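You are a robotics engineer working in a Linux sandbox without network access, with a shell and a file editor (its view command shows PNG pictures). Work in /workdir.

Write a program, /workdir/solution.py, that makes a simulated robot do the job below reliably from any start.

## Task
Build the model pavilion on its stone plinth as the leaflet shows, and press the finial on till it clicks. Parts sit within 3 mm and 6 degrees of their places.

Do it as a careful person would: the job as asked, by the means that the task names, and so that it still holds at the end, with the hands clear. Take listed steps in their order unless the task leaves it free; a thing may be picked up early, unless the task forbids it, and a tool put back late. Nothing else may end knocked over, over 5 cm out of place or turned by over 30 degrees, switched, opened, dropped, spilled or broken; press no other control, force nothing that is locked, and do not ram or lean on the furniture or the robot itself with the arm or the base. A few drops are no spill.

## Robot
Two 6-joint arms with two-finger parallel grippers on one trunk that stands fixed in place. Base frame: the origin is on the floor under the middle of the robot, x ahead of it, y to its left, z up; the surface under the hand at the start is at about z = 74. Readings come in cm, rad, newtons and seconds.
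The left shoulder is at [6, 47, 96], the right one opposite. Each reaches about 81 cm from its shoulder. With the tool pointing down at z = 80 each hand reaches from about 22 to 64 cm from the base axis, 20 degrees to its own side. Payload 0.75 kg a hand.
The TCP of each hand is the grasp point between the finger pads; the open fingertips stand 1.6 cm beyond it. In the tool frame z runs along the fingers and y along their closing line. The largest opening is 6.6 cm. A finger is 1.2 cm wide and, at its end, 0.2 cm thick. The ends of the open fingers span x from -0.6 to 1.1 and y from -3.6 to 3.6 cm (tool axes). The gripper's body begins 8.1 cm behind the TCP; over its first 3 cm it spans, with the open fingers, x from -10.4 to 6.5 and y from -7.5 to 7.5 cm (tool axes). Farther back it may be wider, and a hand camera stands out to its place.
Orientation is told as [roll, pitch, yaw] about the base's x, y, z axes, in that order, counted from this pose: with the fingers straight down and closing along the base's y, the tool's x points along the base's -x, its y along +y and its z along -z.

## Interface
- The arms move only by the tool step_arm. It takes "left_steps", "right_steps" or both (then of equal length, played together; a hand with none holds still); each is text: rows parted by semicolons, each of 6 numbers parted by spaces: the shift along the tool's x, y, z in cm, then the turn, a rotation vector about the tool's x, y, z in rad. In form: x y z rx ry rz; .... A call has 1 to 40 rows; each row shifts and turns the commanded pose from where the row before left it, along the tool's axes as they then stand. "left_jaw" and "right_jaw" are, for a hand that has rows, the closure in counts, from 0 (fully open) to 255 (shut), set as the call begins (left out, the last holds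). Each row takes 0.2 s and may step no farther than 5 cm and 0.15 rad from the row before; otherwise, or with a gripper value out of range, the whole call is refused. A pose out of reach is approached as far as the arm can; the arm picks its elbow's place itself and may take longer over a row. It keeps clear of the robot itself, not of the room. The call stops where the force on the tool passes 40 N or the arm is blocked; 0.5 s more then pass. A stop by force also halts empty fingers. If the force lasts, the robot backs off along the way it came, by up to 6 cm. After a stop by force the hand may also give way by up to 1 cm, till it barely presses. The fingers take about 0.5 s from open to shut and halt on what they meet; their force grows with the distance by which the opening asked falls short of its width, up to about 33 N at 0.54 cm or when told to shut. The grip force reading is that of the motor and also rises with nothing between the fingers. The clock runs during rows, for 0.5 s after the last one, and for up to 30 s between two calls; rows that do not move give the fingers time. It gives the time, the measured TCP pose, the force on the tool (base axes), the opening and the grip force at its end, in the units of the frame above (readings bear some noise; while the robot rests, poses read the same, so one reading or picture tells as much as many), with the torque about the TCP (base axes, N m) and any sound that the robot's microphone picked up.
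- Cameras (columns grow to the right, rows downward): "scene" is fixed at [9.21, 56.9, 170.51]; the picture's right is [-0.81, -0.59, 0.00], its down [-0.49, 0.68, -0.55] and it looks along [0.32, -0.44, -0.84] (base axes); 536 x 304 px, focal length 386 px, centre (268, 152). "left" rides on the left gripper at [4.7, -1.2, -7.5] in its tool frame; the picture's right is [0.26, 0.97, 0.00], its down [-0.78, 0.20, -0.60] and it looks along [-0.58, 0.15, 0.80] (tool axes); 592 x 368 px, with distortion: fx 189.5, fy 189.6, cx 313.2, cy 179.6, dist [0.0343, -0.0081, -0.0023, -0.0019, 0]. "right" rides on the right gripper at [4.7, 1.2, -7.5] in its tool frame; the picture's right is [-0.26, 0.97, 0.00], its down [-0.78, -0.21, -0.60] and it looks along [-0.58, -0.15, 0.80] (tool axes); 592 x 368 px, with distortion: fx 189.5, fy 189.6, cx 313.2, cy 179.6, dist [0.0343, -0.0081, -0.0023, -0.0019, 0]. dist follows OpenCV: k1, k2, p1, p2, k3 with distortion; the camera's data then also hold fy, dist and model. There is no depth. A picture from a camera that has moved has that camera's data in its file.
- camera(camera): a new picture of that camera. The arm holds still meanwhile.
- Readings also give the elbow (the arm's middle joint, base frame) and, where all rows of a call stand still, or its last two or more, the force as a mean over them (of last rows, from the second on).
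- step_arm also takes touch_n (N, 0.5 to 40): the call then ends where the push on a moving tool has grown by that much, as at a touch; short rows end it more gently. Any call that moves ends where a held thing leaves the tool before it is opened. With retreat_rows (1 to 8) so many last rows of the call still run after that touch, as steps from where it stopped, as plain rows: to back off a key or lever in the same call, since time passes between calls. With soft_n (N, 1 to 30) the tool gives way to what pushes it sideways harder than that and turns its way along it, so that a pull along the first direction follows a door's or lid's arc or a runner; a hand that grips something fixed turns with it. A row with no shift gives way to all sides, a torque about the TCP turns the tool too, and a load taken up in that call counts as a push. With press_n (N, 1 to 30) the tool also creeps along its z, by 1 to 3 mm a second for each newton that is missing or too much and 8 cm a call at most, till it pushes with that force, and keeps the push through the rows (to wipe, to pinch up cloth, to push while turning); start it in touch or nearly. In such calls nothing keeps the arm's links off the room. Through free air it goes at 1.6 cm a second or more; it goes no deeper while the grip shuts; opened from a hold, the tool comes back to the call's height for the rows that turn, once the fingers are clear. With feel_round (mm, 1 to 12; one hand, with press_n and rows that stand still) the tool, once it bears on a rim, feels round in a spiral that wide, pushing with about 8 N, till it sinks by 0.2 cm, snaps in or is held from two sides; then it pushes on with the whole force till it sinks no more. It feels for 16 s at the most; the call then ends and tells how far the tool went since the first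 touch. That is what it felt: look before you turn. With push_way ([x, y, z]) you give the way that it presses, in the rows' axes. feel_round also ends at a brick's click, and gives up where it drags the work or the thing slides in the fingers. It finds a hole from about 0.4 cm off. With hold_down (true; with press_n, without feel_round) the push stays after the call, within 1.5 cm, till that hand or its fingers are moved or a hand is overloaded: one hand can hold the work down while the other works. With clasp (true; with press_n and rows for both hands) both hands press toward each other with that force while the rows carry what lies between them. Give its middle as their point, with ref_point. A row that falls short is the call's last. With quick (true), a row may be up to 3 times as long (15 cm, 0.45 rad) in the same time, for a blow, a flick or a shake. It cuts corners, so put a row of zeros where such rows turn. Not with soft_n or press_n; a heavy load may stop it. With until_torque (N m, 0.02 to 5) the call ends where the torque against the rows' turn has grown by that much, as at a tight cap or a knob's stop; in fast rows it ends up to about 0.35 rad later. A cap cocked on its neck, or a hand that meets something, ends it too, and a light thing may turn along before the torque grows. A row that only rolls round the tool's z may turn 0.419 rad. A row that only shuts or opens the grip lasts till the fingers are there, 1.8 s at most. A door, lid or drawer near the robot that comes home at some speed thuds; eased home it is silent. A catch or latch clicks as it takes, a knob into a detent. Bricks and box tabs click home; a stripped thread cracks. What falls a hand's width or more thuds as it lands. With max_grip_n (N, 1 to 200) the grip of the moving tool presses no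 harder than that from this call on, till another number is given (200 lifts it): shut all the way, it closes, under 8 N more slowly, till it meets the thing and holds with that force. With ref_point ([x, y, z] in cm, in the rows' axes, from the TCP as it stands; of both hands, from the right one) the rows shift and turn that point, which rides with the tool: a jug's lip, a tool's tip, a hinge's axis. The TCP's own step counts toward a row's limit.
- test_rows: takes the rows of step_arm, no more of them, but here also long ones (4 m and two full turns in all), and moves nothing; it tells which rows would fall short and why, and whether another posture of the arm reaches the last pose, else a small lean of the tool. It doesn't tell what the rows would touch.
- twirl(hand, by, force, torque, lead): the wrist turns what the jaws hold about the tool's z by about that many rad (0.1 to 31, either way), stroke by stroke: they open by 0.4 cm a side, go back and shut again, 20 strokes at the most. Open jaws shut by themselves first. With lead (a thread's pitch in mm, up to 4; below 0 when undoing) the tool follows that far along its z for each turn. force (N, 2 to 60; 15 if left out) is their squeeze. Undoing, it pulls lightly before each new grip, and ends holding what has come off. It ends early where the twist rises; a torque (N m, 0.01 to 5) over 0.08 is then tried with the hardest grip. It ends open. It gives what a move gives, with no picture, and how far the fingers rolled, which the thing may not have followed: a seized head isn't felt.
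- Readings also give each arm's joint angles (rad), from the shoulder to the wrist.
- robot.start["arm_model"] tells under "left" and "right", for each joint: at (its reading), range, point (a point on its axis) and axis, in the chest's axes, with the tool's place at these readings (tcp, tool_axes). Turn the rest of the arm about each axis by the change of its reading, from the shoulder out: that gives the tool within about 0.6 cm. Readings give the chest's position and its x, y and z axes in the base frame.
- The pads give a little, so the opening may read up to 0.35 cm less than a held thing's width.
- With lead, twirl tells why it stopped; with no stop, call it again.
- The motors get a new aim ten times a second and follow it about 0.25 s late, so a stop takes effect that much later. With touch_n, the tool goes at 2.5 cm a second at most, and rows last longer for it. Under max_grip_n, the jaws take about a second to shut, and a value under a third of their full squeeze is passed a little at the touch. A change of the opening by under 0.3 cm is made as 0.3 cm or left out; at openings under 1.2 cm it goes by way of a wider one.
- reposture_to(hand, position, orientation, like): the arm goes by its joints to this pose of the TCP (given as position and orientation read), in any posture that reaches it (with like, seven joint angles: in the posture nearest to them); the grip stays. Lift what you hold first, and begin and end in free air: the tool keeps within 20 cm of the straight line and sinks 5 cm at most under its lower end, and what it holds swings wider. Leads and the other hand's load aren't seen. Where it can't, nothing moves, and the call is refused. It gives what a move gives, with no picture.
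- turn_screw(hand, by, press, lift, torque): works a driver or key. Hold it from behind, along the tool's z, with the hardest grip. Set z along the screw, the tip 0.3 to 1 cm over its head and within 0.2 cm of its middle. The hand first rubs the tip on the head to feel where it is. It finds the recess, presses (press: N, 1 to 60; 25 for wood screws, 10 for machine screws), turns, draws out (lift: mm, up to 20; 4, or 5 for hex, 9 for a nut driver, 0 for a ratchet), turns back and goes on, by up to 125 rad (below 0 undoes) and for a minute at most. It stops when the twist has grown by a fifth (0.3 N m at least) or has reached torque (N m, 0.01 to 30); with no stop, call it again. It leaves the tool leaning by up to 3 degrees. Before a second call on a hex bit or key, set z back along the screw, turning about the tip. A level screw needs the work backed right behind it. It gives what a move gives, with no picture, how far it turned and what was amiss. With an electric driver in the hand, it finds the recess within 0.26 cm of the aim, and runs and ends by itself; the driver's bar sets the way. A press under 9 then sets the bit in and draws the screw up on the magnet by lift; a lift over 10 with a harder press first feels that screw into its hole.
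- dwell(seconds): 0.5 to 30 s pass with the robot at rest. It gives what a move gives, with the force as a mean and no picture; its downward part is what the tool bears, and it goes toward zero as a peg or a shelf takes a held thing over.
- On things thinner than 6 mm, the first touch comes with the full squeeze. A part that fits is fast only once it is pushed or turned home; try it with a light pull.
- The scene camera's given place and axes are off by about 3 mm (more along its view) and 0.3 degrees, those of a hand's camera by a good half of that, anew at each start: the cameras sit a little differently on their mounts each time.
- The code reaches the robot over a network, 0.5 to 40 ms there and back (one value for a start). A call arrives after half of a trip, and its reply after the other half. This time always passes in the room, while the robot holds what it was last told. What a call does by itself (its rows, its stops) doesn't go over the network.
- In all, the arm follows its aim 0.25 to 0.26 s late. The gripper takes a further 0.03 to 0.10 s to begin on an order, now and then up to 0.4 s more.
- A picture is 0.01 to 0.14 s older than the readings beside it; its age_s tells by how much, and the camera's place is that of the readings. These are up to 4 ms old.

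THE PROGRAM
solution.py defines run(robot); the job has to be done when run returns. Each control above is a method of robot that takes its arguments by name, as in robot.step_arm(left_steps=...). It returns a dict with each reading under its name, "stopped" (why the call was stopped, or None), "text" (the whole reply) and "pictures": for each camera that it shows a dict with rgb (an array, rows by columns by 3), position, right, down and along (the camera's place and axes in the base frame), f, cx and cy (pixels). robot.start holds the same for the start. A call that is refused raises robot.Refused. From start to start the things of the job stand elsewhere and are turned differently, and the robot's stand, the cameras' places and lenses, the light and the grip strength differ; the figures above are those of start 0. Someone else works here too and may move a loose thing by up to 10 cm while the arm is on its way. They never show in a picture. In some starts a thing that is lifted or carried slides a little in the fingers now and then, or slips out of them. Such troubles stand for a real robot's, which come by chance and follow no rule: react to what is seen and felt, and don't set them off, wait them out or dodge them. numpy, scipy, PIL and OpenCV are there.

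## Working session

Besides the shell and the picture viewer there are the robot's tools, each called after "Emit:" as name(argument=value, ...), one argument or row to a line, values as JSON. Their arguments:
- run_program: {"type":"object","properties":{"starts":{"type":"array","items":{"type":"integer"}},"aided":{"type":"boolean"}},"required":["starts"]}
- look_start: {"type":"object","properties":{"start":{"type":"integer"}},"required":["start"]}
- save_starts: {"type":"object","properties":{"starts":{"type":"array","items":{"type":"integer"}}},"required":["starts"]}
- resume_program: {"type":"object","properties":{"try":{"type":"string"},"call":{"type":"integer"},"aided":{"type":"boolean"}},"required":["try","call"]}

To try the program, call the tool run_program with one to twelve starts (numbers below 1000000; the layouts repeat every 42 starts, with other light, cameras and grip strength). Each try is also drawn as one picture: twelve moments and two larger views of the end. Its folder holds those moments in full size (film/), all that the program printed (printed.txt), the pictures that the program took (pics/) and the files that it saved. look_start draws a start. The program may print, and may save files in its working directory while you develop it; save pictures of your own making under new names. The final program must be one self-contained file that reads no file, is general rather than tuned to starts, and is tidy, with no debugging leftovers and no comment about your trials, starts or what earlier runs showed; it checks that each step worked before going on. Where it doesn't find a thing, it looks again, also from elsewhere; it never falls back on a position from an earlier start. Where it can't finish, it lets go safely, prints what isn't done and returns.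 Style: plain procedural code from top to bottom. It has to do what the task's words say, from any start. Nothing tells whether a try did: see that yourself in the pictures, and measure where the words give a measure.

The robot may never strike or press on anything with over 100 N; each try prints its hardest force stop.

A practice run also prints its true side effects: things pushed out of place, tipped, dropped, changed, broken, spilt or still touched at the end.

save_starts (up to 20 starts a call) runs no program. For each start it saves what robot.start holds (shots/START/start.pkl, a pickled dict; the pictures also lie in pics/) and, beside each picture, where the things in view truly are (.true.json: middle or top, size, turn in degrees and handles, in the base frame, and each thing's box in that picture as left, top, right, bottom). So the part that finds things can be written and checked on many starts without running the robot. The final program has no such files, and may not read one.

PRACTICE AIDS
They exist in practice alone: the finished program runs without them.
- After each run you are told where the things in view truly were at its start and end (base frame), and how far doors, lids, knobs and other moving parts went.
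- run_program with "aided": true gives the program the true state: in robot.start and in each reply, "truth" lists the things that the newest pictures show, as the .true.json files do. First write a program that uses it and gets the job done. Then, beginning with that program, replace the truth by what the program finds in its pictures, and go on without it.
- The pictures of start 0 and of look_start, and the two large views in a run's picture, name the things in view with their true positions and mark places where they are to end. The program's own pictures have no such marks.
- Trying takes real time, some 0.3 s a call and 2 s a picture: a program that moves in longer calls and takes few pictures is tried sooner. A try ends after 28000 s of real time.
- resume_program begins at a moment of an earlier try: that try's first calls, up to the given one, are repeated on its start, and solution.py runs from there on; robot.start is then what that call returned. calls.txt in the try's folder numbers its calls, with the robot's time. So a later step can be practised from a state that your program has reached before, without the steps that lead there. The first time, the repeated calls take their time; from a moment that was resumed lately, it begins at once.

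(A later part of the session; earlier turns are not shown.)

```bash
cd /workdir; cat src/70_grasps.py src/75_handling.py
```

```text
# ---------------------------------------------------------------- choosing grasps

PAD = np.array([0.33, 0, 0.9])
PAD_GIVE = 0.09
FINGERTIP = shift([0.36, 0, 1.6])
BACKED_OFF = shift(-6 * Z)
PINCHES = {  # the width between the fingers, how many turns about z leave the part as it was, and where to pinch
    'table': (3.8, 24, shift([3.45 * Z])),
    'railing': (0.6, 2, np.r_[shift([[x, 0, 3.6] for x in (-3.3, 0, 3.3)]),
                              [shift([x, -0.55 * side, 2.1]) @ spin(X, side * QUARTER)
                               for x in (-2.5, 2.5) for side in (1, -1)]]),
    'column': (1.6, 24, shift(np.outer([2, 5.5, 7.5, 9.3], Z))),
    'beam': (1.6, 2, np.array([roll @ shift([x, 0, 1]) for roll in LOOK_ALIKES['beam'] for x in (-7, -3.7, 0, 3.7, 7)])),
    'large roof': (5.1, 4, shift([4.95 * Z])),
    'lantern': (4.2, 4, shift([3 * Z])),
    'small roof': (2.35, 4, spin(Z, np.radians(np.arange(0, 90, 15))) @ shift(4.15 * Z)),
    'finial': (1.33, 24, shift([2.55 * Z])),
}
HANDOVER_COST, STOP_COST = 1.5, 2.0
GRACE = 0.1


def symmetries(kind):
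    count = PINCHES[kind][1]
    return spin(Z, np.arange(count) * 2 * np.pi / count)


def width_in(kind, grasps):
    """How wide a part is between the fingers in these grasps."""
    return np.where(np.abs(grasps[..., 2, 1]) > 0.7, SHAPES[kind]['points'][:, 2].max(), PINCHES[kind][0])


def opening_for(kind, grasps):
    return np.minimum(width_in(kind, grasps) + 1.6, WIDE_OPEN)


@functools.cache
def grasps_of(kind):
    """Tool poses, in a part's frame, in which only the finger pads meet the part."""
    most = 150 if kind in ('table', 'lantern') else 105
    tilts = spin(Y, np.pi - np.radians(np.arange(-most, most + 1, 15 if kind in ('beam', 'column') else 7.5)))
    grasps = (PINCHES[kind][2][:, None] @ tilts @ shift(-PAD)).reshape(-1, 4, 4)
    return grasps[hand_room(grasps, width_in(kind, grasps) + 0.3, [make_thing(kind, UPRIGHT)]) > 0.1]


@functools.cache
def pokes():
    """Tool poses in which the shut fingertips, coming along x, are the first to touch a face at the origin."""
    turns = random_turns(8000, np.random.default_rng(0))
    turns = turns[turns[:, 0, 2] > 0.45]
    return turns @ shift(-np.clip(turns[:, 0, :3] / 0.3, -1, 1) * [0.5, 0.2, 0]) @ inverse(FINGERTIP)


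def tool_costs(arm, tools, openings, things, grace=0.0):
    """How awkward it is to bring a tool to these poses and back; infinite where an arm cannot.

    With grace, the margins that are kept in planning may be used up.
    """
    costs = strain(joints_for(arm, tools), grace)
    room = np.where(np.isfinite(costs), 1.0, -1.0)
    openings = np.broadcast_to(openings, room.shape)
    for stage in tools, tools @ BACKED_OFF, tools @ shift(-3 * Z), shift(3 * Z) @ tools:
        able = room > -3 * grace
        joints, empty = joints_for(arm, stage[able]), dict(arm, width=openings[able], held=None)
        room[able] = np.minimum(room[able], np.where(strain(joints, grace) < np.inf, arm_room(empty, joints, things, 1), -1))
    costs = costs + 0.4 * (1 - room) + 2 * np.maximum(-room, 0) + 0.3 * np.maximum(tools[..., 2, 0], 0)
    return np.where(room > -3 * grace, costs, np.inf)


def hold_costs(arm, kind, poses, grasps, things, grace=0.0):
    """How awkward it is to take or leave a part in these poses with these grasps."""
    return tool_costs(arm, poses @ grasps, opening_for(kind, grasps), things, grace)


def wobble(grasps):
    """How readily a part turns in these grasps when it is pushed from below."""
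    pads = carry(grasps, PAD[None])[..., 0, :]
    return (length(pads[..., :2]) / 3.2) ** 2 + 0.05 * pads[..., 2]


def place_costs(arm, kind, goal, grasps, things, grace=0.0):
    """The cost of putting a part at its goal, for each of its symmetries and each grasp."""
    camera_gap = gaps((grasps @ CAMERA_MOUNT[arm['hand']])[:, :3, 3], [make_thing(kind, UPRIGHT)])
    return (3 * hold_costs(arm, kind, goal @ symmetries(kind)[:, None], grasps, things, grace)
            + wobble(grasps) + 0.2 * (6 - camera_gap))


def meeting_costs(kind, grasp):
    """For each symmetry and grasp of a part: how near a second hand comes to the one that holds it."""
    own, radii = hand_balls(opening_for(kind, grasp))
    theirs = carry(symmetries(kind)[:, None] @ grasps_of(kind), hand_balls(opening_for(kind, grasps_of(kind)))[0])
    room = np.array([(cdist(each.reshape(-1, 3), carry(grasp, own)) - radii).min(1) for each in theirs])
    room = (room.reshape(theirs.shape[:-1]) - radii).min(-1)
    cost = HANDOVER_COST * (1 if kind in ('railing', 'column', 'beam') else 3)
    return np.where(room > 0.6, cost + 0.5 * ramp(-room, -2.5, -0.6), np.inf)


@functools.cache
def handover_costs(kind):
    return np.array([meeting_costs(kind, grasp).min(0) for grasp in grasps_of(kind)])


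def stops_for(world, kind, turns, things):
    """Poses on free parts of the table in which a part, resting in these ways, can be put down."""
    spots = np.array([[x, y, TABLE_Z + 1] for x in range(22, 62, 2) for y in range(-50, 51, 2)], float)
    stops = []
    for rest in rests(kind, turns):
        reach = length(carry(rest, SHAPES[kind]['points'])[:, :2]).max()
        room = np.minimum(gaps(spots, without(things, ROOM), 25), gaps(spots + 8 * Z, [ROOM], 25) + reach / 2) - reach
        room = np.minimum(room, spots[:, 0] - world['front'] - reach / 2 - 3)
        cramped = 100 * (room < 1) + 3 * np.maximum(5 - room, 0)
        chosen = [spots[(length(spots[:, :2] - wish) + cramped).argmin()] for wish in ([33, 0], [46, 28], [46, -28])]
        count = PINCHES[kind][1] if abs(rest[2, 2]) > 0.9 else 1
        yaws = spin(Z, np.arange(0, 2 * np.pi / count - 0.01, np.pi / 6))
        stops += [shift(spot * [1, 1, 0]) @ yaw @ rest for spot in chosen for yaw in yaws]
    return np.array(stops)


def slanting_pick(world, parts, onward):
    """A grasp at an angle, in which the closing fingers turn a part that no hand reaches squarely."""
    best = {'cost': np.inf}
    for part, arm, slant in itertools.product(parts, world['arms'].values(), (-1, -0.75, -0.5, -0.25, 0.25, 0.5, 0.75, 1)):
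        kind, things = part['kind'], without(world['things'], part)
        grasps = (symmetries(kind)[:, None] @ grasps_of(kind)).reshape(-1, 4, 4)
        level = np.abs((part['pose'] @ grasps)[:, 2, 1]) < 0.15
        grasps, rest = grasps[level], np.tile(np.minimum(onward[arm['hand']], 12), PINCHES[kind][1])[level]
        pads = carry(part['pose'] @ grasps, PAD[None])[:, 0]
        poses = shift(pads) @ spin(Z, slant) @ shift(-pads) @ part['pose']
        costs = (2 * hold_costs(arm, kind, poses, grasps, [ROOM] + things) + 2 * slant ** 2 + 0.2 * wobble(grasps)
                 + rest + 10 * (gaps(carry(poses, part['shape']['probes']), things, 1) < 0.5).mean(1))
        if costs.min(initial=np.inf) < best['cost']:
            k = costs.argmin()
            best = {'cost': costs[k], 'part': part, 'arm': arm, 'grasp': inverse(part['pose']) @ poses[k] @ grasps[k],
                    'squared': grasps[k]}
    return best


def plan_for(world, parts, goal, whim):
    """The cheapest way to get one of these parts to its goal; whim is a random cost that varies the choice.

    'onward' tells for each hand and grasp what the rest of the way costs, and 'stops' with 'stop costs'
    the same for poses on the table. Handovers and stops are only weighed where they may pay.
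    """
    parts = [part for part in parts if part['kind'] == 'beam' and part['pose'][2, 2] * goal[2, 2] > 0.5] or parts
    kind, arms = parts[0]['kind'], world['arms']
    grasps = grasps_of(kind)
    variants = symmetries(kind)[:, None] @ grasps
    things = [ROOM] + without(world['things'], *parts[:len(parts) == 1])
    onward = {hand: place_costs(arms[hand], kind, goal, grasps, things).min(0) for hand in HANDS}
    picks = [(part, hand, world['random'].uniform(0, whim, variants.shape[:2])
              + hold_costs(arms[hand], kind, part['pose'], variants, [ROOM] + without(world['things'], part)))
             for part in parts for hand in HANDS]
    plan = {'onward': onward, 'stops': np.zeros((0, 4, 4)), 'stop costs': np.zeros(0)}
    for bound in HANDOVER_COST + min(costs.min() for costs in onward.values()) + 0.3, 2 * STOP_COST, np.inf:
        part, hand, costs = min(((part, hand, costs + onward[hand]) for part, hand, costs in picks),
                                key=lambda pick: pick[2].min())
        plan.update(part=part, arm=arms[hand], grasp=variants.reshape(-1, 4, 4)[costs.argmin()], cost=costs.min())
        if plan['cost'] < bound:
            return plan
        if bound == 2 * STOP_COST:
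            turns = [shift(-goal[:3, 3]) @ goal]
            turns += [turn for turn in RESTING[kind][1:] if turn[2, 2] > part['pose'][2, 2] - 0.4]
            plan['stops'] = stops_for(world, kind, turns, things)
            holds = {hand: np.array([hold_costs(arms[hand], kind, stop, variants, things).min(0) for stop in plan['stops']])
                     for hand in HANDS}
        for hand in HANDS * 2:
            if len(plan['stops']):
                plan['stop costs'] = (STOP_COST * (3 if kind in ('railing', 'column') else 1)
                                      + np.min([holds[each] + onward[each] for each in HANDS], (0, 2)))
                onward[hand] = np.minimum(onward[hand], (holds[hand] + plan['stop costs'][:, None]).min(0))
            onward[hand] = np.minimum(onward[hand], (handover_costs(kind) + onward[OTHER[hand]]).min(1))
    return plan | slanting_pick(world, parts, onward) if np.isfinite(plan['stop costs']).any() else plan


# ---------------------------------------------------------------- measuring from close by

IN_HAND = np.diag([0.4, 0.15, 0.4, 0.035, 0.1, 0.035])
LYING = np.diag([0.5, 0.5, 0.04, 0.015, 0.015, 0.075])
SEATED = np.diag([0.05, 0.05, 0.02, 0.006, 0.006, 0.01])
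LET_GO = np.diag([0.27, 0.27, 0.2, 0.045, 0.045, 0.06])
SWAYING = np.diag([0.15, 0.15, 0.02, 0, 0, 0.015])
NEAR_SPANS = (14, 10, 7, 4, 3, 2, 2)


def on_site(world, site):
    """The plinth or the rack, and then the parts that sit on it."""
    return sorted((thing for thing in world['things'] if thing.get('site') == site), key=lambda thing: thing['place'][2, 3])


def site_groups(world, site):
    """Takes all parts of a site to be right in their places, and tells in what groups they may be off."""
    base, *parts = on_site(world, site)
    for part in parts:
        part['pose'] = base['pose'] @ part['place']
    aloft = [part for part in parts if part['place'][2, 3] > 10]
    return [([base] + parts, 0.25 * ON_TABLE)] + [(aloft, SWAYING)] * bool(aloft) + [([part], SEATED) for part in parts]


def in_hand(arm):
    """A held part as a group: it may slide and turn between the pads."""
    tool, part = tool_pose(arm), arm['held']
    return [part], slack_at(np.kron(np.eye(2), tool[:3, :3]) @ IN_HAND, part['pose'][:3, 3] - carry(tool, PAD[None])[0])


def measure(world, arms, groups, view_slack):
    """Fits things to new views, and the arms' poses with them.

    The first group is sought both far from and near to where it is expected, and what still agrees badly
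    from random starts. Tells how well that group agrees with all views, and the others with each view.
    """
    for arm in arms:
        arm['drift'] = np.eye(4)
        if arm['held']:
            arm['held']['pose'] = tool_pose(arm) @ arm['grip']
    views, scene = [look(world, arm) for arm in arms], world['things']
    part, *others = members_of(groups)
    movers, sought = views + [part] + others, np.r_[0, -len(views):0]
    first = [mover['pose'] for mover in movers]
    start, trials = np.zeros((len(groups) + len(views), 6)), []
    for count in range(14):
        steps, _ = fit(views, groups, scene, NEAR_SPANS[3 * (count % 2):], view_slack, start.ravel())
        good, total = np.transpose([tally([view], others, scene) for view in views])
        shares = np.r_[agreement(views, part, scene), (good + 5) / (total + 5)]
        merit = shares.sum() - 0.08 * length(steps[sought]).sum() - 0.05 * (count > 1)
        note('   trial', count, shares, length(steps[sought]), merit) if count > 1 else 0
        trials.append((merit, shares, steps, [mover['pose'] for mover in movers]))
        _, shares, steps, poses = max(trials, key=lambda trial: trial[0])
        done = count == 13 or (count > 0 and shares.min() > 0.7 - 0.035 * count)
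        for mover, pose in zip(movers, poses if done else first):
            mover['pose'] = pose
        if done:
            break
        start, doubted = steps.copy(), sought[shares < 0.65] if count else [0]
        start[doubted] = world['random'].normal(0, 0.5 * np.sqrt(count), (len(doubted), 6))
    for arm, view, pose in zip(arms, views, first):
        arm['drift'] = view['pose'] @ inverse(pose)
        if arm['held']:
            arm['grip'] = inverse(tool_pose(arm)) @ arm['held']['pose']
    return shares


def still_there(world, arm, groups):
    """Measures the first thing of these groups; where it does not show, it counts as lost."""
    found = measure(world, [arm], groups, 2 * VIEW_SLACK)[0] >= 0.35
    if not found:
        lose(world, members_of(groups)[0])
    return found


def grip_unchanged(world, arm):
    """Measures how a part lies in the hand; tells whether that is much as it was thought to."""
    before = arm['grip']
    if measure(world, [arm], [in_hand(arm)], 0 * VIEW_SLACK)[0] < 0.5:
        arm['grip'], arm['held']['pose'] = before, tool_pose(arm) @ before
    note('  grip', difference(arm['grip'], before) * [10, 10, 10, 1000, 1000, 1000])
    return length(difference(inverse(arm['grip']), inverse(before)) * [1, 1, 1, 4, 4, 4]) < 1


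# ---------------------------------------------------------------- handling

def come_up(world, arm, tool, opening=None):
    """Brings a tool that is backed off from a pose up to it, ever more exactly; tells whether it got there."""
    return (glide(world, arm, tool @ shift(-4 * Z), 0.6, opening) and glide(world, arm, tool @ shift(-2 * Z), 0.3)
            and glide(world, arm, tool, 0.17))


def close_on(world, arm, part, grasp, opening):
    """Comes up to a part and grips it; backs off if the fingers are blocked or do not find it as wide as it should be."""
    width = width_in(part['kind'], grasp)
    if come_up(world, arm, part['pose'] @ grasp, opening):
        play(world, arm, [], 5, 0)
        if abs(arm['width'] + PAD_GIVE - width) < (0.11 if part['kind'] == 'beam' else 0.5 * width):
            arm.update(held=part, grip=inverse(tool_pose(arm)) @ part['pose'], tried=np.zeros(3))
            arm['grip'][1, 3] = inverse(grasp)[1, 3]
            return True
    let_go(world, arm, opening)
    return False


def back_off(world, arm, tool):
    glide(world, arm, shift(0.2 * Z) @ tool @ shift(-2 * Z), 1)
    glide(world, arm, shift(0.3 * Z) @ tool @ BACKED_OFF, 1)


def let_go(world, arm, opening):
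    """Opens the fingers this wide, or wider where there is room, and backs off."""
    tool, spare = tool_pose(arm), np.array([0, 0.7, 1.4])
    room = hand_room(tool, np.minimum(opening + spare, WIDE_OPEN), surroundings(world, arm), 0.6)
    arm['held'] = None
    play(world, arm, [], 3, opening + spare[(room + 0.05 * spare).argmax()])
    back_off(world, arm, tool)


def pick_up(world, plan):
    """Looks at a part from close by, grips it and lifts it."""
    arm, part, grasp = plan['arm'], plan['part'], plan['grasp']
    expected = part['pose']
    if not travel(world, arm, joints_for(arm, expected @ grasp @ BACKED_OFF), WIDE_OPEN):
        return False
    if not still_there(world, arm, [([part], SEATED)] + site_groups(world, 'rack') if 'site' in part else [([part], LYING)]):
        return False
    if length(difference(part['pose'] @ grasp, expected @ grasp) * [1, 1, 1, 8, 8, 8]) > 2:
        return False
    if not close_on(world, arm, part, grasp, opening_for(part['kind'], grasp) + 2.5 * ('squared' in plan)):
        if 'site' not in part:
            lose(world, part)
        return False
    if 'squared' in plan:
        arm['grip'] = inverse(plan['squared'])
    part.pop('site', None)
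    tool = tool_pose(arm)
    return glide(world, arm, shift(0.6 * Z) @ tool, 1) and glide(world, arm, shift(3 * Z) @ tool, 1)


def hand_over(world, giver, costs):
    """Passes a part to the other hand in the air; costs are those of the grasps that hand may take."""
    taker, part = other_arm(world, giver), giver['held']
    kind, things = part['kind'], [ROOM] + without(world['things'], part)
    order = costs.ravel().argsort()[:12]
    grasps = (symmetries(kind)[:, None] @ grasps_of(kind)).reshape(-1, 4, 4)[order]
    places = world['random'].uniform([world['front'] + 6, -15, 86], [48, 15, 102], (8000, 3))
    poses = shift(places) @ random_turns(len(places), world['random'])
    ease = hold_costs(giver, kind, poses, inverse(giver['grip']), things)
    ease += 0.03 * (poses[:, 2, 3] - 90) + 0.05 * np.maximum(world['front'] + 14 - poses[:, 0, 3], 0)
    poses, ease = poses[ease.argsort()[:400]], np.sort(ease)[:400]
    totals = (ease[:, None] + hold_costs(taker, kind, poses[:, None], grasps, things) + costs.ravel()[order]
              + ramp(-arm_room(giver, joints_for(giver, poses @ inverse(giver['grip'])), things), -5, -2)[:, None])
    where, which = np.unravel_index(totals.argmin(), totals.shape)
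    if np.isinf(totals.min()) or not travel(world, giver, joints_for(giver, poses[where] @ inverse(giver['grip']))):
        return False
    if not (grip_unchanged(world, giver)
            and travel(world, taker, joints_for(taker, part['pose'] @ grasps[which] @ BACKED_OFF), WIDE_OPEN)):
        return False
    if measure(world, [giver, taker], [in_hand(giver)], [0 * VIEW_SLACK, 3 * VIEW_SLACK])[0] < 0.35:
        return False
    if not close_on(world, taker, part, grasps[which], opening_for(kind, grasps[which])):
        return False
    let_go(world, giver, giver['width'] + 1.7)
    return True


def put_down(world, arm, pose):
    """Sets a held part on the table."""
    part = arm['held']
    if not (travel(world, arm, joints_for(arm, shift(3 * Z) @ pose @ inverse(arm['grip']))) and grip_unchanged(world, arm)):
        return False
    for height in 0.7, -0.1:
        glide(world, arm, shift(height * Z) @ pose @ inverse(arm['grip']), 0.3)
    let_go(world, arm, arm['width'] + 1.7)
    part['pose'] = pose
    return True


def set_aside(world, arm):
    """Lays a held part on a free part of the table, however it can rest there, to be looked at afresh."""
    part = arm['held']
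    kind, things = part['kind'], [ROOM] + without(world['things'], part)
    turns = spin(X, QUARTER * np.arange(4)) if kind == 'beam' else RESTING[kind]
    stops = (stops_for(world, kind, turns, things)[:, None] @ symmetries(kind)).reshape(-1, 4, 4)
    for rise in shift(np.outer([0, 0, 0.5, 1, 2, 3, 5, 8], Z)):
        costs = hold_costs(arm, kind, rise @ stops, inverse(arm['grip']), things, GRACE)
        costs += world['random'].uniform(0, 0.5, len(stops))
        if np.isfinite(costs.min()) and put_down(world, arm, rise @ stops[costs.argmin()]):
            lose(world, part)
            break
```

```bash
cd /workdir; cat src/80_steps.py
```

```text
# ---------------------------------------------------------------- seating a part

def slots(kind, support, places, depth, reach, *leeways, inset=0.0):
    """The places on the plinth that one of the leaflet's steps fills.

    A part goes depth into its support, and its fit reaches out by reach. A leeway tells by how much it may
    miss along x, along y and in turn as it passes the rim. A part with two leeways goes in one end after
    the other, each aimed inset toward the middle.
    """
    return [{'kind': kind, 'support': support, 'place': place, 'depth': depth, 'reach': reach,
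             'leeways': np.array(leeways), 'inset': inset} for place in places]


STEPS = [
    slots('table', 'plinth', shift([1.6 * Z]), 0.8, 0, (0.055, 0.055, 9)),
    slots('railing', 'plinth', spin(Z, QUARTER * np.array([0, 1, 3])) @ shift([0, BAY, 1.6]), 0.8, 4.2,
          (0.2, 0.04, 0.03), (0.1, 0.15, 0.06), inset=0.25),
    slots('column', 'plinth', shift(at_height(CORNERS, 1.0)), 1.4, 0, (0.045, 0.045, 9)),
    slots('beam', 'column', shift([[0, y, 11.2] for y in (-BAY, BAY)]), 1.3, BAY, (0.1, 0.1, 0.018)),
    slots('beam', 'beam', shift([[x, 0, 12.6] for x in (-BAY, BAY)]) @ spin(Z, QUARTER) @ OVERTURNED, 0.7, BAY,
          (0.045, 0.12, 0.015), (0.045, 0.15, 0.04)),
    slots('large roof', 'beam', shift([11.9 * Z]), 0.7, 4.6, (0.07, 0.07, 0.015)),
    slots('lantern', 'large roof', shift([16.3 * Z]), 0.8, 2.1, (0.045, 0.045, 0.02)),
    slots('small roof', 'lantern', shift([19.4 * Z]), 0.7, 1.7, (0.05, 0.05, 0.025)),
    slots('finial', 'small roof', shift([23.9 * Z]), 0.9, 0, (0.06, 0.06, 9)),
]
DIP = 0.6
SUNK = 0.63
HOME = 0.3


def supports_of(world, slot, place):
    return [thing for thing in on_site(world, 'plinth')
            if thing['kind'] == slot['support'] and length(thing['place'][:2, 3] - place[:2, 3]) < 9]


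def goal_of(world, slot, point=np.zeros(3)):
    """The pose that a point of a part has in its slot, going by where the tops of its supports have been seen."""
    base, place = world['plinth']['pose'], slot['place'] @ shift(point)
    meant, seen = [], []
    for thing in supports_of(world, slot, place):
        points = thing['shape']['points']
        top = points[points[:, 2] > points[:, 2].max() - 0.01]
        meant += list(carry(base @ thing['place'], top))
        seen += list(carry(thing['pose'], top))
    meant_middle, seen_middle = np.mean(meant, 0), np.mean(seen, 0)
    turn = np.angle(np.vdot((meant - meant_middle) @ [1, 1j, 0], (seen - seen_middle) @ [1, 1j, 0]))
    return shift(seen_middle) @ spin(Z, turn) @ shift(-meant_middle) @ base @ place


def turned_to(world, slot, part):
    """A slot, in that of its symmetries which is nearest to how a part stands."""
    places = slot['place'] @ symmetries(part['kind'])
    return dict(slot, place=places[((world['plinth']['pose'] @ places)[:, :3, 0] @ part['pose'][:3, 0]).argmax()])


def height_over(world, slot, part):
    """How far the highest side of a part's fit stands over its slot; infinite where it is not over it."""
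    goal = goal_of(world, turned_to(world, slot, part))
    miss = difference(part['pose'], goal)
    tilt = abs(goal[:3, 1] @ miss[3:]) if part['kind'] in ('railing', 'beam') else length(miss[3:5])
    note('  height', abs(miss[2]) + tilt * slot['reach'], miss * [10, 10, 10, 1000, 1000, 1000]) if length(miss) < 3 else 0
    return abs(miss[2]) + tilt * slot['reach'] if length(miss[:2]) < 0.6 and length(miss[3:]) < 0.2 else np.inf


def entries(world, arm, slot):
    """The points of a held part that have yet to pass the rim, in turn, each with its goal and leeway."""
    part, depth, reach = arm['held'], slot['depth'], slot['reach']
    if len(slot['leeways']) == 1:
        sunk = height_over(world, slot, part) < SUNK * depth
        return [] if sunk else [(np.zeros(3), goal_of(world, slot), slot['leeways'][0])]
    upright = np.sign(slot['place'][2, 2])
    ends = {side: np.array([side * reach, 0, 2 * depth * (upright < 0)]) for side in (1, -1)}
    goals = {side: goal_of(world, slot, end - side * slot['inset'] * X) for side, end in ends.items()}
    misses = {side: (part['pose'] @ shift(end) - goals[side])[:3, 3] for side, end in ends.items()}
    sunk = [side for side, miss in misses.items() if -1 < miss[2] < SUNK * depth and length(miss[:2]) < 0.6]
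    pad, camera = carry(inverse(arm['grip']), np.array([PAD, CAMERA_MOUNT[arm['hand']][:3, 3]]))[:, 0]
    lowest = min(ends, key=lambda side: misses[side][2])
    first = lowest if misses[lowest][2] < depth - 0.15 else np.sign(-pad if abs(pad) > 1.7 else camera + 1.5)
    skew = np.cross(goals[1][:3, 0], unit((goals[1] - goals[-1])[:3, 3]))[2]
    slant = spin(Z, upright * skew) @ spin(Y, upright * first * DIP / (2 * reach))
    return [(ends[side], goals[side] @ slant, leeway)
            for side, leeway in zip((first, -first), slot['leeways']) if side not in sunk]


def hovering(world, arm, slot, gap):
    """The tool's pose in which the point of its part that goes in next is a gap over the rim."""
    point, goal, _ = entries(world, arm, slot)[0]
    return shift((slot['depth'] + gap) * Z) @ goal @ shift(-point) @ inverse(arm['grip'])


def approach(world, arm, slot):
    """Brings a held part high over its slot, and down to the rim on the side with most room; tells whether it is there."""
    things = without(surroundings(world, arm), *supports_of(world, slot, slot['place']))
    asides = shift(at_height(np.vstack([circle(radius, 8) for radius in (0, 0.8, 1.6)]), 0))
    joints = joints_for(arm, asides[:, None] @ [hovering(world, arm, slot, gap) for gap in (0.8, 2.5, 4, 5.5)])
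    levels = np.isfinite(strain(joints, GRACE)).cumprod(1).sum(1)
    best = (arm_room(arm, joints[:, 0], things, 1.5) + 10 * (levels > 1)).argmax()
    return (travel(world, arm, joints[best, max(levels[best] - 1, 1)]) and grip_unchanged(world, arm)
            and all(glide(world, arm, asides[best] @ hovering(world, arm, slot, gap), 0.3 * gap) for gap in (3, 1)))


def watch(world, worker, tool, group, slot):
    """Brings the other hand's camera to where it best shows a part at its slot, out of the worker's way to a tool pose."""
    watcher, part = other_arm(world, worker), group[0][0]
    groups = [group] + site_groups(world, 'plinth')
    things = surroundings(world, watcher) + arm_things(worker, joints_for(worker, tool))
    things += hand_things(tool @ BACKED_OFF, WIDE_OPEN) + hand_things(shift(3 * Z) @ tool, worker['width'])
    own = view_from(world, worker, worker['joints'])
    postures = np.vstack([vantages(world, watcher, part['pose'][:3, 3], near, 1.4 * near, things)[:12]
                          for near in (11, 15, 21, 29)])[:32]
    rows = []
    for point in np.outer([1, -1], slot['reach'] * X):
        goal = goal_of(world, slot, point)
        supports = [freedom(thing, groups, goal[:3, 3]) for thing in supports_of(world, slot, slot['place'] @ shift(point))]
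        rows += list(weighing(goal, slot['leeways'][0], 0.5, 1).T @ (freedom(part, groups, goal[:3, 3]) - np.mean(supports, 0)))
    rows = np.pad(rows, ((0, 0), (0, 12)))

    def doubt(joints):
        _, information = fit([dict(own), view_from(world, watcher, joints)], groups, world['things'], (0,), 4 * VIEW_SLACK)
        return np.trace(rows @ np.linalg.solve(information + np.eye(len(information)), rows.T))

    return any(travel(world, watcher, joints, WIDE_OPEN) for joints in sorted(postures, key=doubt)[:4])


def sight(world, group):
    """Measures a part and the pavilion with both hands' cameras; tells whether all were found."""
    shares = measure(world, list(world['arms'].values()), [group] + site_groups(world, 'plinth'), 4 * VIEW_SLACK)
    if shares[1:].max() < 0.35 and len(on_site(world, 'plinth')) == 1:
        lose(world, world['plinth'])
    return shares[0] > 0.3 and shares[1:].max() >= 0.35


def weighing(goal, leeway, height, tilt):
    """The matrix that weighs the six figures of a miss at goal: the less leeway, the more."""
    weights = [0.05 / leeway[0], 0.05 / leeway[1], height, tilt, tilt, 0.05 / leeway[2]]
    return np.kron(np.eye(2), spin(Z, yaw_of(goal))[:3, :3]) * weights


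def lower(world, arm, frame, goal, leeway, rim_height, floor):
    """Lowers a frame riding on the tool in small steps to floor over its goal, and past the rim only while in line.

    It ends early where the part is held up.
    """
    friction = friction_of(arm)
    miss = difference(goal, tool_pose(arm) @ frame)
    waited = stalled = 0
    for count in range(30):
        over, off = -miss[2] - rim_height, miss @ weighing(goal, leeway, 0, 0)
        if -miss[2] < floor or stalled >= (3 if over < 0.15 else 5):
            break
        if over > 0.15 and not stalled:
            friction = friction_of(arm)
        allowed = 0.05 + 0.003 * waited
        descend = over < -0.15 or length(off) < allowed + 0.1 * max(over - 0.15, 0) + 0.04 * (over < 0.05)
        step = miss * [0.8, 0.8, 0, 0.5, 0.5, 0.8]
        if over < -0.15:
            step = 0.5 * step - np.r_[np.clip(-miss[2] - floor + 0.05, 0.15, 0.3) * Z, 0, 0, 0]
            creep(world, arm, frame, step, np.eye(6)[:, :3])
        elif over > 0.15 and (count == 0 or abs(off[5]) > allowed or (not descend and waited % 5 == 4)):
            descend = False
            poise(world, arm, frame, step, weighing(goal, leeway, 0.1, 1))
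        else:
            step[2] = -0.17 if descend else np.clip(0.25 - over, -0.17, 0.2)
            creep(world, arm, frame, step, weighing(goal, leeway, 1 if descend else 0.3 if over > 0.1 else 0.7, 0))
        note('  lower', miss @ weighing(goal, [0.005, 0.005, 5e-5], 10, 1000), descend, stalled)
        before, miss = miss, difference(goal, tool_pose(arm) @ frame)
        waited += not descend
        stalled = 0 if miss[2] - before[2] > 0.04 else stalled + (1 if descend else 0.5 * (step[2] < -0.1))
    ease_off(world, arm, friction)


def line_up(world, arm, slot):
    """Brings a held part over its slot: only a little up from a rim that it has just missed, else clear of it."""
    point, goal, _ = entries(world, arm, slot)[0]
    miss = difference(arm['held']['pose'] @ shift(point), goal)
    if miss[2] < slot['depth'] + 0.45:
        if miss[2] > 0 and length(miss[:2]) < 0.5 and length(miss[3:]) < 0.12:
            return glide(world, arm, hovering(world, arm, slot, 0.3), 0.18)
        glide(world, arm, shift((slot['depth'] + 0.8 - miss[2]) * Z) @ tool_pose(arm))
    return glide(world, arm, hovering(world, arm, slot, 0.7), 0.3)


def lay_in(world, arm, slot, point, goal, leeway):
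    """Brings down the second end of a held part; a railing is slid against the far end of its slot for that."""
    frame = arm['grip'] @ shift(point)
    if slot['kind'] == 'railing':
        way = -np.sign(point[0]) * goal[:3, 0]
        slide = max(way @ (goal - tool_pose(arm) @ frame)[:3, 3], 0.15) * way
        shove(world, arm, frame, slide - np.outer([0.05, 0.05, 0.05, 0.3, 0.6, 0.6], Z),
              2.5 * way - np.outer([0, 0, 0, 1, 4, 4], Z))
    else:
        lower(world, arm, frame, goal, leeway, slot['depth'], 0.06)


def insert(world, arm, slot):
    """Works a held part into its slot, end by end and with a look after each move; tells whether it may be let go.

    What stays on the rim is raised and tried again, aimed off by a growing scatter.
    """
    part, misses, lowered, laid = arm['held'], 0, False, 0
    for _ in range(18):
        if 'clicked' in part or not sight(world, in_hand(arm)):
            break
        ways = entries(world, arm, slot)
        begun = len(ways) < len(slot['leeways'])
        if not ways or (begun and laid == 2):
            return True
        point, goal, leeway = ways[0]
        miss = difference(goal, part['pose'] @ shift(point))
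        note('  insert', len(ways), lowered, point[0], miss @ weighing(goal, [0.005, 0.005, 5e-5], 10, 1000))
        laid = laid + 1 if begun else 0
        if begun:
            lay_in(world, arm, slot, point, goal, leeway)
        elif lowered or length(miss * [1, 1, 0, 8, 8, 5]) > 0.4:
            misses, lowered = misses + lowered, False
            line_up(world, arm, slot)
        else:
            aside = shift(world['random'].normal(0, min(0.012 * misses, 0.05), 3) * [1, 1, 0])
            floor = slot['depth'] - 0.36 if ways[1:] else 0.06
            lower(world, arm, arm['grip'] @ shift(point), aside @ goal, leeway, slot['depth'], floor)
            lowered = True
    return 'clicked' in part


def check(world, part, slot):
    """Looks where a part that is free of the hands has come to rest; where it does not show, it counts as lost."""
    part['pose'] = nudged(part['pose'], 0.5 * difference(goal_of(world, slot), part['pose']))
    if not (sight(world, ([part], LET_GO)) or 'clicked' in part):
        lose(world, part)


def astride(world, slot):
    """Where an upper beam is set down first: beside the lower ones' notches, on the side that is easier to push."""
    def push_cost(side):
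        return poke_costs(world, shift(slot['depth'] * Z) @ goal_of(world, slot) @ flank(0, side)).min()

    return dict(slot, place=shift(slot['depth'] * Z) @ slot['place'] @ shift(0.55 * min(1, -1, key=push_cost) * Y))


def seat(world, arm, slot):
    """Puts a held part into its slot; once it is in, lets go and looks how it sits."""
    part, aim = arm['held'], astride(world, slot) if slot['kind'] == slot['support'] else slot
    if not (approach(world, arm, aim) and watch(world, arm, goal_of(world, aim) @ inverse(arm['grip']), in_hand(arm), aim)):
        return
    if not insert(world, arm, aim):
        for rise in slot['depth'] + 0.8, 3.5 * (slot['support'] == 'plinth'):
            glide(world, arm, shift(rise * Z) @ tool_pose(arm))
        return
    if part['kind'] == 'finial':
        bear_on(world, arm, arm['grip'], -Z, 1.2)
    let_go(world, arm, arm['width'] + 1.7)
    part['nudges'] = 0
    check(world, part, aim)


# ---------------------------------------------------------------- pushing with the fingertips

READY = shift(-0.6 * X)
PUSH_HEIGHT = 0.8


def poke_costs(world, touch):
    """For each arm and poke: the cost of making ready to push at this pose, along its x."""
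    return np.array([tool_costs(world['arms'][hand], touch @ READY @ pokes(), 0, [ROOM] + world['things']) for hand in HANDS])


def flank(along, side):
    """The pose, in a beam's frame, at which it is pushed from one side."""
    return shift([along, 0.8 * side, PUSH_HEIGHT]) @ spin(Z, -QUARTER * side)


def touch_for(world, slot, part):
    """The pose, in its own frame, at which a beam or railing on its slot's rim has to be pushed; None if that cannot help."""
    if part['kind'] not in ('railing', 'beam') or part['pose'][2, 2] * slot['place'][2, 2] < 0.95:
        return None
    ends = np.outer([1, -1], slot['reach'] * X) + PUSH_HEIGHT * Z
    misses = np.array([(inverse(goal_of(world, slot, end)) @ part['pose'] @ shift(end))[:3, 3] for end in ends])
    heights = np.abs(misses[:, 2]) / slot['depth']
    high, raised = heights.argmax(), heights > 0.5 * heights.max()
    if np.abs(misses).max() > 2 or (heights.min() > 0.7 and slot['kind'] != slot['support']):
        return None
    if part['kind'] == 'railing' or heights[high] > 1.5:
        side = np.sign(ends[high, 0] if part['kind'] == 'railing' else misses[high, 0])
        return shift([side * part['shape']['points'][:, 0].max(), 0, PUSH_HEIGHT]) @ spin(Z, QUARTER * (1 + side))
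    return flank(0.5 * ends[raised, 0].mean(), np.sign(misses[raised, 1].mean()))


def nudge(world, part, slot):
    """Pushes a part that lies on its slot's rim so that it drops in; tells whether there was a way to try."""
    slot = turned_to(world, slot, part)
    touch = touch_for(world, slot, part)
    part['nudges'] = part.get('nudges', 0) + 1
    if touch is None or part['nudges'] > 6:
        return False
    costs = poke_costs(world, part['pose'] @ touch)
    which, best = np.unravel_index((costs + world['random'].uniform(0, 0.1, costs.shape)).argmin(), costs.shape)
    arm, ready, group = world['arms'][HANDS[which]], touch @ READY @ pokes()[best], ([part], LET_GO)
    if np.isinf(costs.min()) or not travel(world, arm, joints_for(arm, part['pose'] @ ready @ BACKED_OFF), 0):
        return False
    if not (watch(world, arm, part['pose'] @ ready, group, slot) and sight(world, group)):
        lose(world, part)
    elif height_over(world, slot, part) > HOME:
        tool, way = part['pose'] @ ready, (part['pose'] @ touch)[:3, 0]
        if come_up(world, arm, tool):
            distance = way @ (goal_of(world, slot) @ touch @ pokes()[best] - tool_pose(arm))[:3, 3] + 0.35
            note('  nudge', touch[:3, 3], touch[:3, 0], distance)
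            shove(world, arm, FINGERTIP, np.outer(np.linspace(0.3, distance, 8), way), np.zeros(3))
        back_off(world, arm, tool)
        check(world, part, slot)
    return True


def pull_plinth(world, arm, way, distance):
    """Hooks a hand's shut fingertips into the plinth's nearest hole and pulls; gives the shift that this has made."""
    plinth = world['plinth']
    holes = shift(at_height(CORNERS, 2.4)) @ spin(Y, QUARTER)
    hooks = holes[((plinth['pose'] @ holes)[:, :3, 3] @ way).argmax()] @ pokes()
    costs = tool_costs(arm, shift(Z) @ plinth['pose'] @ hooks, 0, [ROOM] + world['things']) + 10 * hooks[:, 2, 2]
    hook, groups = hooks[costs.argmin()], [([plinth], ON_TABLE)]
    if not (np.isfinite(costs.min()) and travel(world, arm, joints_for(arm, plinth['pose'] @ hook @ BACKED_OFF), 0)
            and still_there(world, arm, groups)):
        return np.zeros(3)
    before = plinth['pose']
    if come_up(world, arm, shift(0.5 * Z) @ before @ hook):
        shove(world, arm, FINGERTIP, -np.outer([0.4, 0.8, 1.2], Z), np.zeros(3))
        bear_on(world, arm, FINGERTIP, way, distance)
        plinth['pose'] = shift(((tool_pose(arm) - before @ hook) @ FINGERTIP)[:3, 3] * [1, 1, 0]) @ before
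    back_off(world, arm, tool_pose(arm))
    still_there(world, arm, groups)
    return (plinth['pose'] - before)[:3, 3]
```

```bash
cd /workdir; cat src/85_job.py src/90_run.py; cat dev/build.sh dev/x1.py dev/x4.py dev/tail.py dev/ed.py
```

```text
# ---------------------------------------------------------------- the job

ROUNDS = 32


def move_on(world, arm, slot, plan):
    """Takes a held part one stage nearer its slot: into it, to the other hand, or to a stop on the table.

    Each of these costs the more the more often it has been tried with this grip.
    """
    part, grasp = arm['held'], inverse(arm['grip'])
    kind, things = part['kind'], [ROOM] + without(world['things'], part)
    stops = (plan['stops'][:, None] @ symmetries(kind)).reshape(-1, 4, 4)
    options = (place_costs(arm, kind, goal_of(world, slot), grasp[None], things, GRACE)[:, 0],
               meeting_costs(kind, grasp) + plan['onward'][OTHER[arm['hand']]],
               hold_costs(arm, kind, stops, grasp, things, GRACE) + np.repeat(plan['stop costs'], PINCHES[kind][1]))
    placing, passing, stopping = (costs + tried * world['random'].uniform(0.5, 0.9, costs.shape)
                                  for costs, tried in zip(options, arm['tried']))
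    least = [costs.min(initial=np.inf) for costs in (placing, passing, stopping)]
    choice = np.argmin(least)
    arm['tried'][choice] += 1
    note('  move_on', np.array(least))
    if np.isinf(least[choice]) or arm['tried'].sum() > 5:
        set_aside(world, arm)
    elif choice == 0:
        seat(world, arm, dict(slot, place=slot['place'] @ symmetries(kind)[placing.argmin()]))
    elif choice == 1:
        hand_over(world, arm, passing)
    else:
        put_down(world, arm, stops[stopping.argmin()])


def loose_parts(world, kind):
    """The parts of a kind that are still to be placed; any that lie on the pavilion have to go first."""
    parts = [thing for thing in world['things'] if thing['kind'] == kind and thing.get('site') != 'plinth']
    return [part for part in parts if np.abs((inverse(world['plinth']['pose']) @ part['pose'])[:2, 3]).max() < 8.2] or parts


def fill(world, slot):
    """Gets a part into a slot, going on from whatever has become of it; tells whether one sits there."""
    kind, plan, baffled = slot['kind'], None, 0
    for count in range(ROUNDS):
        for thing in world['lost']:
            if thing['kind'] in (kind, 'plinth') and not any(seek(world, thing) for _ in range(3)):
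                return False
        holders, parts = [arm for arm in world['arms'].values() if arm['held']], loose_parts(world, kind)
        for part in parts:
            if not holders and ('clicked' in part if kind == 'finial' else height_over(world, slot, part) <= HOME):
                part.update(site='plinth', place=slot['place'], pose=world['plinth']['pose'] @ slot['place'])
                return True
        with contextlib.suppress(Slipped):
            if holders:
                move_on(world, holders[0], slot, plan)
            elif not nudge(world, parts[0], slot):
                plan = plan_for(world, parts, goal_of(world, slot), 0.2 * count)
                if np.isfinite(plan['cost']):
                    pick_up(world, plan)
                elif baffled < 2:
                    baffled += 1
                    lose(world, plan['part'])
                else:
                    break
    return False


def open_slots(world, steps):
    """The slots of these steps that are still to be filled, in the leaflet's order and the far ones of each first."""
    base = world['plinth']['pose']
    shoulder = min(SHOULDER.values(), key=lambda point: length(point - base[:3, 3]))
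    return [slot for step in steps
            for slot in sorted(step, key=lambda slot: -length((base @ slot['place'])[:3, 3] - shoulder))
            if not any(np.allclose(thing['place'], slot['place']) for thing in on_site(world, 'plinth'))]


def effort(world, pose):
    """What the whole job would cost, were the plinth in this pose."""
    plinth, total = dict(world['plinth'], pose=pose), 0
    world = dict(world, plinth=plinth, things=[plinth] + without(world['things'], world['plinth']))
    for slot in open_slots(world, STEPS):
        goal, parts = pose @ slot['place'], loose_parts(world, slot['kind'])
        if parts:
            plan = plan_for(world, parts, goal, 0)
            total += min(plan['cost'], 20)
            world['things'] = without(world['things'], plan['part'])
        world['things'].append(dict(make_thing(slot['kind'], goal), site='plinth', place=slot['place']))
    return total


def draw_nearer(world):
    """Draws the plinth a little toward the robot, if that brings its slots within much easier reach."""
    plinth, wanted = world['plinth'], -3.5 * X
    if effort(world, plinth['pose']) < effort(world, shift(wanted) @ plinth['pose']) + 6:
        return
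    for hand in HANDS * 2:
        way = unit((SHOULDER[hand] - plinth['pose'][:3, 3]) * [1, 1, 0])
        if wanted @ way > 0.8 and (among(plinth, world['things']) or seek(world, plinth)):
            wanted = wanted - pull_plinth(world, world['arms'][hand], way, wanted @ way)


def misplaced(world):
    """Looks the pavilion over from all sides; gives the parts that do not show in their places."""
    base, *parts = on_site(world, 'plinth')
    views = close_views(world, (middle_of(base) + middle_of(parts[-1])) / 2, 20, 28)
    fit(views, site_groups(world, 'plinth'), world['things'], NEAR_SPANS[2:], 4 * VIEW_SLACK)
    tallies = [tally(views, [part], world['things']) for part in parts]
    note('  inspect', *['%s %.2f/%d' % (part['kind'], good / max(count, 1), count) for part, (good, count) in zip(parts, tallies)])
    return [part for part, (good, count) in zip(parts, tallies) if (good + 10) / (count + 10) < 0.4]


def reopen(world, part):
    """Frees a seated part's slot again, if a closer search shows where the part is."""
    lose(world, part)
    if seek(world, part):
        del part['site']
    else:
        world['lost'], world['things'] = without(world['lost'], part), world['things'] + [part]


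def make_world(robot):
    arms = {hand: {'hand': hand, 'errors': np.zeros(18), 'drift': np.eye(4), 'sag': np.zeros(6), 'held': None,
                   'lag': USUAL_LAG, 'doubt': (0.3 * USUAL_LAG[:, None, None]) ** 2 * np.eye(2),
                   'grip': None, 'fixed': False, 'lens': lens(robot.start['pictures'][hand])} for hand in HANDS}
    world = {'robot': robot, 'arms': arms, 'things': [], 'lost': [], 'random': np.random.default_rng(0)}
    take_readings(world, robot.start)
    for arm in arms.values():
        arm['command'] = forward(arm['joints'])
    return world


def build(world):
    """Fills the slots in order as far as it can, and looks the base over before it is roofed in."""
    draw_nearer(world)
    if all(fill(world, slot) for slot in open_slots(world, STEPS[:3])):
        for part in misplaced(world):
            reopen(world, part)
        all(fill(world, slot) for slot in open_slots(world, STEPS))


def withdraw(world):
    """Empties the hands and takes them clear of the work."""
    for arm in world['arms'].values():
        if arm['held']:
            with contextlib.suppress(Slipped):
                set_aside(world, arm)
    for arm in world['arms'].values():
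        with contextlib.suppress(Slipped):
            park(world, arm)


def run(robot):
    world = make_world(robot)
    if any(survey(world, offset) for offset in (0, 0.15, -0.12)):
        build(world)
        left = [each['kind'] for each in open_slots(world, STEPS) or misplaced(world)]
        print('Not done. Not seen in place: ' + ', '.join(left) if left else 'The pavilion is built.')
    else:
        print('Not done: the plinth was not found, so nothing has been built.')
    withdraw(world)
#!/bin/bash
# build.sh [extra files]: development build; build.sh final: clean build
cd /workdir
if [ "$1" = final ]; then cat src/[0-9]*.py | sed -e :a -e '/^\n*$/{$d;N;ba' -e '}' > solution.py; else cat src/[0-9]*.py dev/tail.py "$@" > solution.py; fi
python3 -c "exec(open('solution.py').read())" && wc -l solution.py
for _n in 'bear_on shove lay_in approach check pull_plinth effort misplaced reopen survey travel glide measure close_on let_go watch lower line_up insert seek find_in plan_for slanting_pick lose set_aside'.split(): _trace(_n)
for _n in 'fill pick_up hand_over put_down seat nudge'.split(): _trace(_n,True)
_F[2]=400


# ================= development harness
import pickle as _pk, time as _time, traceback as _tb, copy as _copy, zlib as _zl, base64 as _b64
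_F=[0,550,9999]; _LOG=[]; _W=[None]; _N=[0]
def _strip(o,memo=None):
    memo={} if memo is None else memo
    if id(o) in memo: return memo[id(o)]
    if isinstance(o,dict):
        d=memo[id(o)]={}
        for k,v in o.items():
            if k not in ('shape','robot','light','maps','blind'): d[k]=_strip(v,memo)
        return d
    if isinstance(o,(list,tuple)): return type(o)(_strip(v,memo) for v in o)
    return _copy.deepcopy(o)
def _dress(o,seen=None):
    seen=set() if seen is None else seen
    if id(o) in seen: return o
    if isinstance(o,dict):
        seen.add(id(o))
        for v in list(o.values()): _dress(v,seen)
        if 'kind' in o and 'pose' in o: o['shape']=SHAPES[o['kind']]
    elif isinstance(o,(list,tuple)):
        for v in o: _dress(v,seen)
    return o
def note(*a):
    _LOG.append({'op':'note','n':_N[0],'text':' '.join(np.array2string(np.asarray(x),precision=3,suppress_small=True,max_line_width=200) if isinstance(x,(np.ndarray,float,np.floating)) else str(x) for x in a)})
class _Spy:
    def __init__(s,r): s.r=r; s.start=r.start; s.Refused=r.Refused
    def __getattr__(s,name):
        def f(**kw):
            if _N[0]-_F[0]>_F[1] or _N[0]>_F[2]: raise RuntimeError('slot takes too long')
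            _N[0]+=1; e={'op':name,'kw':kw,'n':_N[0],'cpu':_time.process_time()}; _LOG.append(e)
            r=getattr(s.r,name)(**kw); e['reply']=q=dict(r); name=='camera' or q.pop('truth',0)
            if r.get('pictures'): q['pictures']={k:dict(p,rgb=cv2.imencode('.png',p['rgb'])[1]) for k,p in r['pictures'].items()}
            w=_W[0]
            if w:
                if name=='camera': e['world']=_strip(w)
                e['cmd']={h:a['command'].copy() for h,a in w['arms'].items()}
            return r
        return f
_mk=make_world
def make_world(robot):
    _W[0]=_mk(robot); return _W[0]
def _brief(x):
    if isinstance(x,dict) and 'cost' in x: return 'plan(%.2f %s %s)'%(x['cost'],_brief(x.get('arm')),_brief(x.get('part')))
    if isinstance(x,dict): return x.get('kind') and '%s@%s'%(x['kind'],x['pose'][:3,3].round(1) if 'pose' in x else '') or x.get('hand') or ('' if 'arms' in x else '{}')
    if isinstance(x,tuple): return '('+' '.join(_brief(v) for v in x)+')'
    if isinstance(x,(float,np.floating)): return '%.2f'%x
    if isinstance(x,np.ndarray): return str(x.round(2)) if x.size<7 else '.'
    if isinstance(x,list): return str(np.round(x,2)) if x and isinstance(x[0],float) else '[%d]'%len(x)
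    return str(x)
def _trace(name,snap=False):
    f=globals().get(name)
    if f is None: return
    def g(*a,**k):
        if name=='fill': _F[0]=_N[0]
        if snap and _W[0]: _LOG.append({'op':'snap','name':name,'n':_N[0],'state':_strip((_W[0],a[1:]))})
        n=_N[0]; t=_time.process_time(); r=f(*a,**k); note('%s[%d]'%(name,n),*[b for b in map(_brief,a) if len(b)>1 and name!='measure'],'->',_brief(r),'%.1fs'%(_time.process_time()-t)); return r
    globals()[name]=g
_measure=measure
def measure(world,arms,groups,*a):
    r=_measure(world,arms,groups,*a); _LOG.append({'op':'fit','n':_N[0],'world':_strip(world),'part':([i for i,t in enumerate(world['things']) if t is groups[0][0][0]]+[0])[0]}); return r
def _resume(robot,blob):
    w,a=_dress(_pk.loads(_zl.decompress(_b64.b64decode(blob)))); w['robot']=robot; _W[0]=w; return w,a
_run=globals().get('run')
def run(robot):
    t=_time.time()
    try: (globals().get('trial') or _run)(_Spy(robot))
    except Exception as x: print(repr(x),_tb.extract_tb(x.__traceback__)[-1][1:3]); note(" < ".join("%s:%d"%(f.name,f.lineno) for f in _tb.extract_tb(x.__traceback__)[::-1]),repr(x))
    if _W[0]: _LOG.append({'op':'snap','name':'end','n':_N[0],'state':_strip((_W[0],()))})
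    print('calls',_N[0],'pictures',sum(e['op']=='camera' for e in _LOG),'cpu %.0f real %.0f'%(_time.process_time(),_time.time()-t))
    b=_pk.dumps(_LOG)
    for k in range(0,len(b),30000000): open('log.part%02d'%(k//30000000),'wb').write(b[k:k+30000000])
def rep(path,a,b,n=1):
    path='/workdir/src/'+[f for f in __import__('os').listdir('/workdir/src') if f.startswith(str(path))][0]
    s=open(path).read(); assert s.count(a)==n,(path,s.count(a),a[:60]); open(path,'w').write(s.replace(a,b))
def fn(path,name,b):
    """replace a whole top-level function"""
    import re
    path='/workdir/src/'+[f for f in __import__('os').listdir('/workdir/src') if f.startswith(str(path))][0]
    s=open(path).read(); m=re.search(r'^def %s\(.*?\n\n\n'%name,s,re.S|re.M); assert m,name
    open(path,'w').write(s[:m.start()]+(b.strip('\n')+'\n\n\n' if b.strip() else '')+s[m.end():])
```

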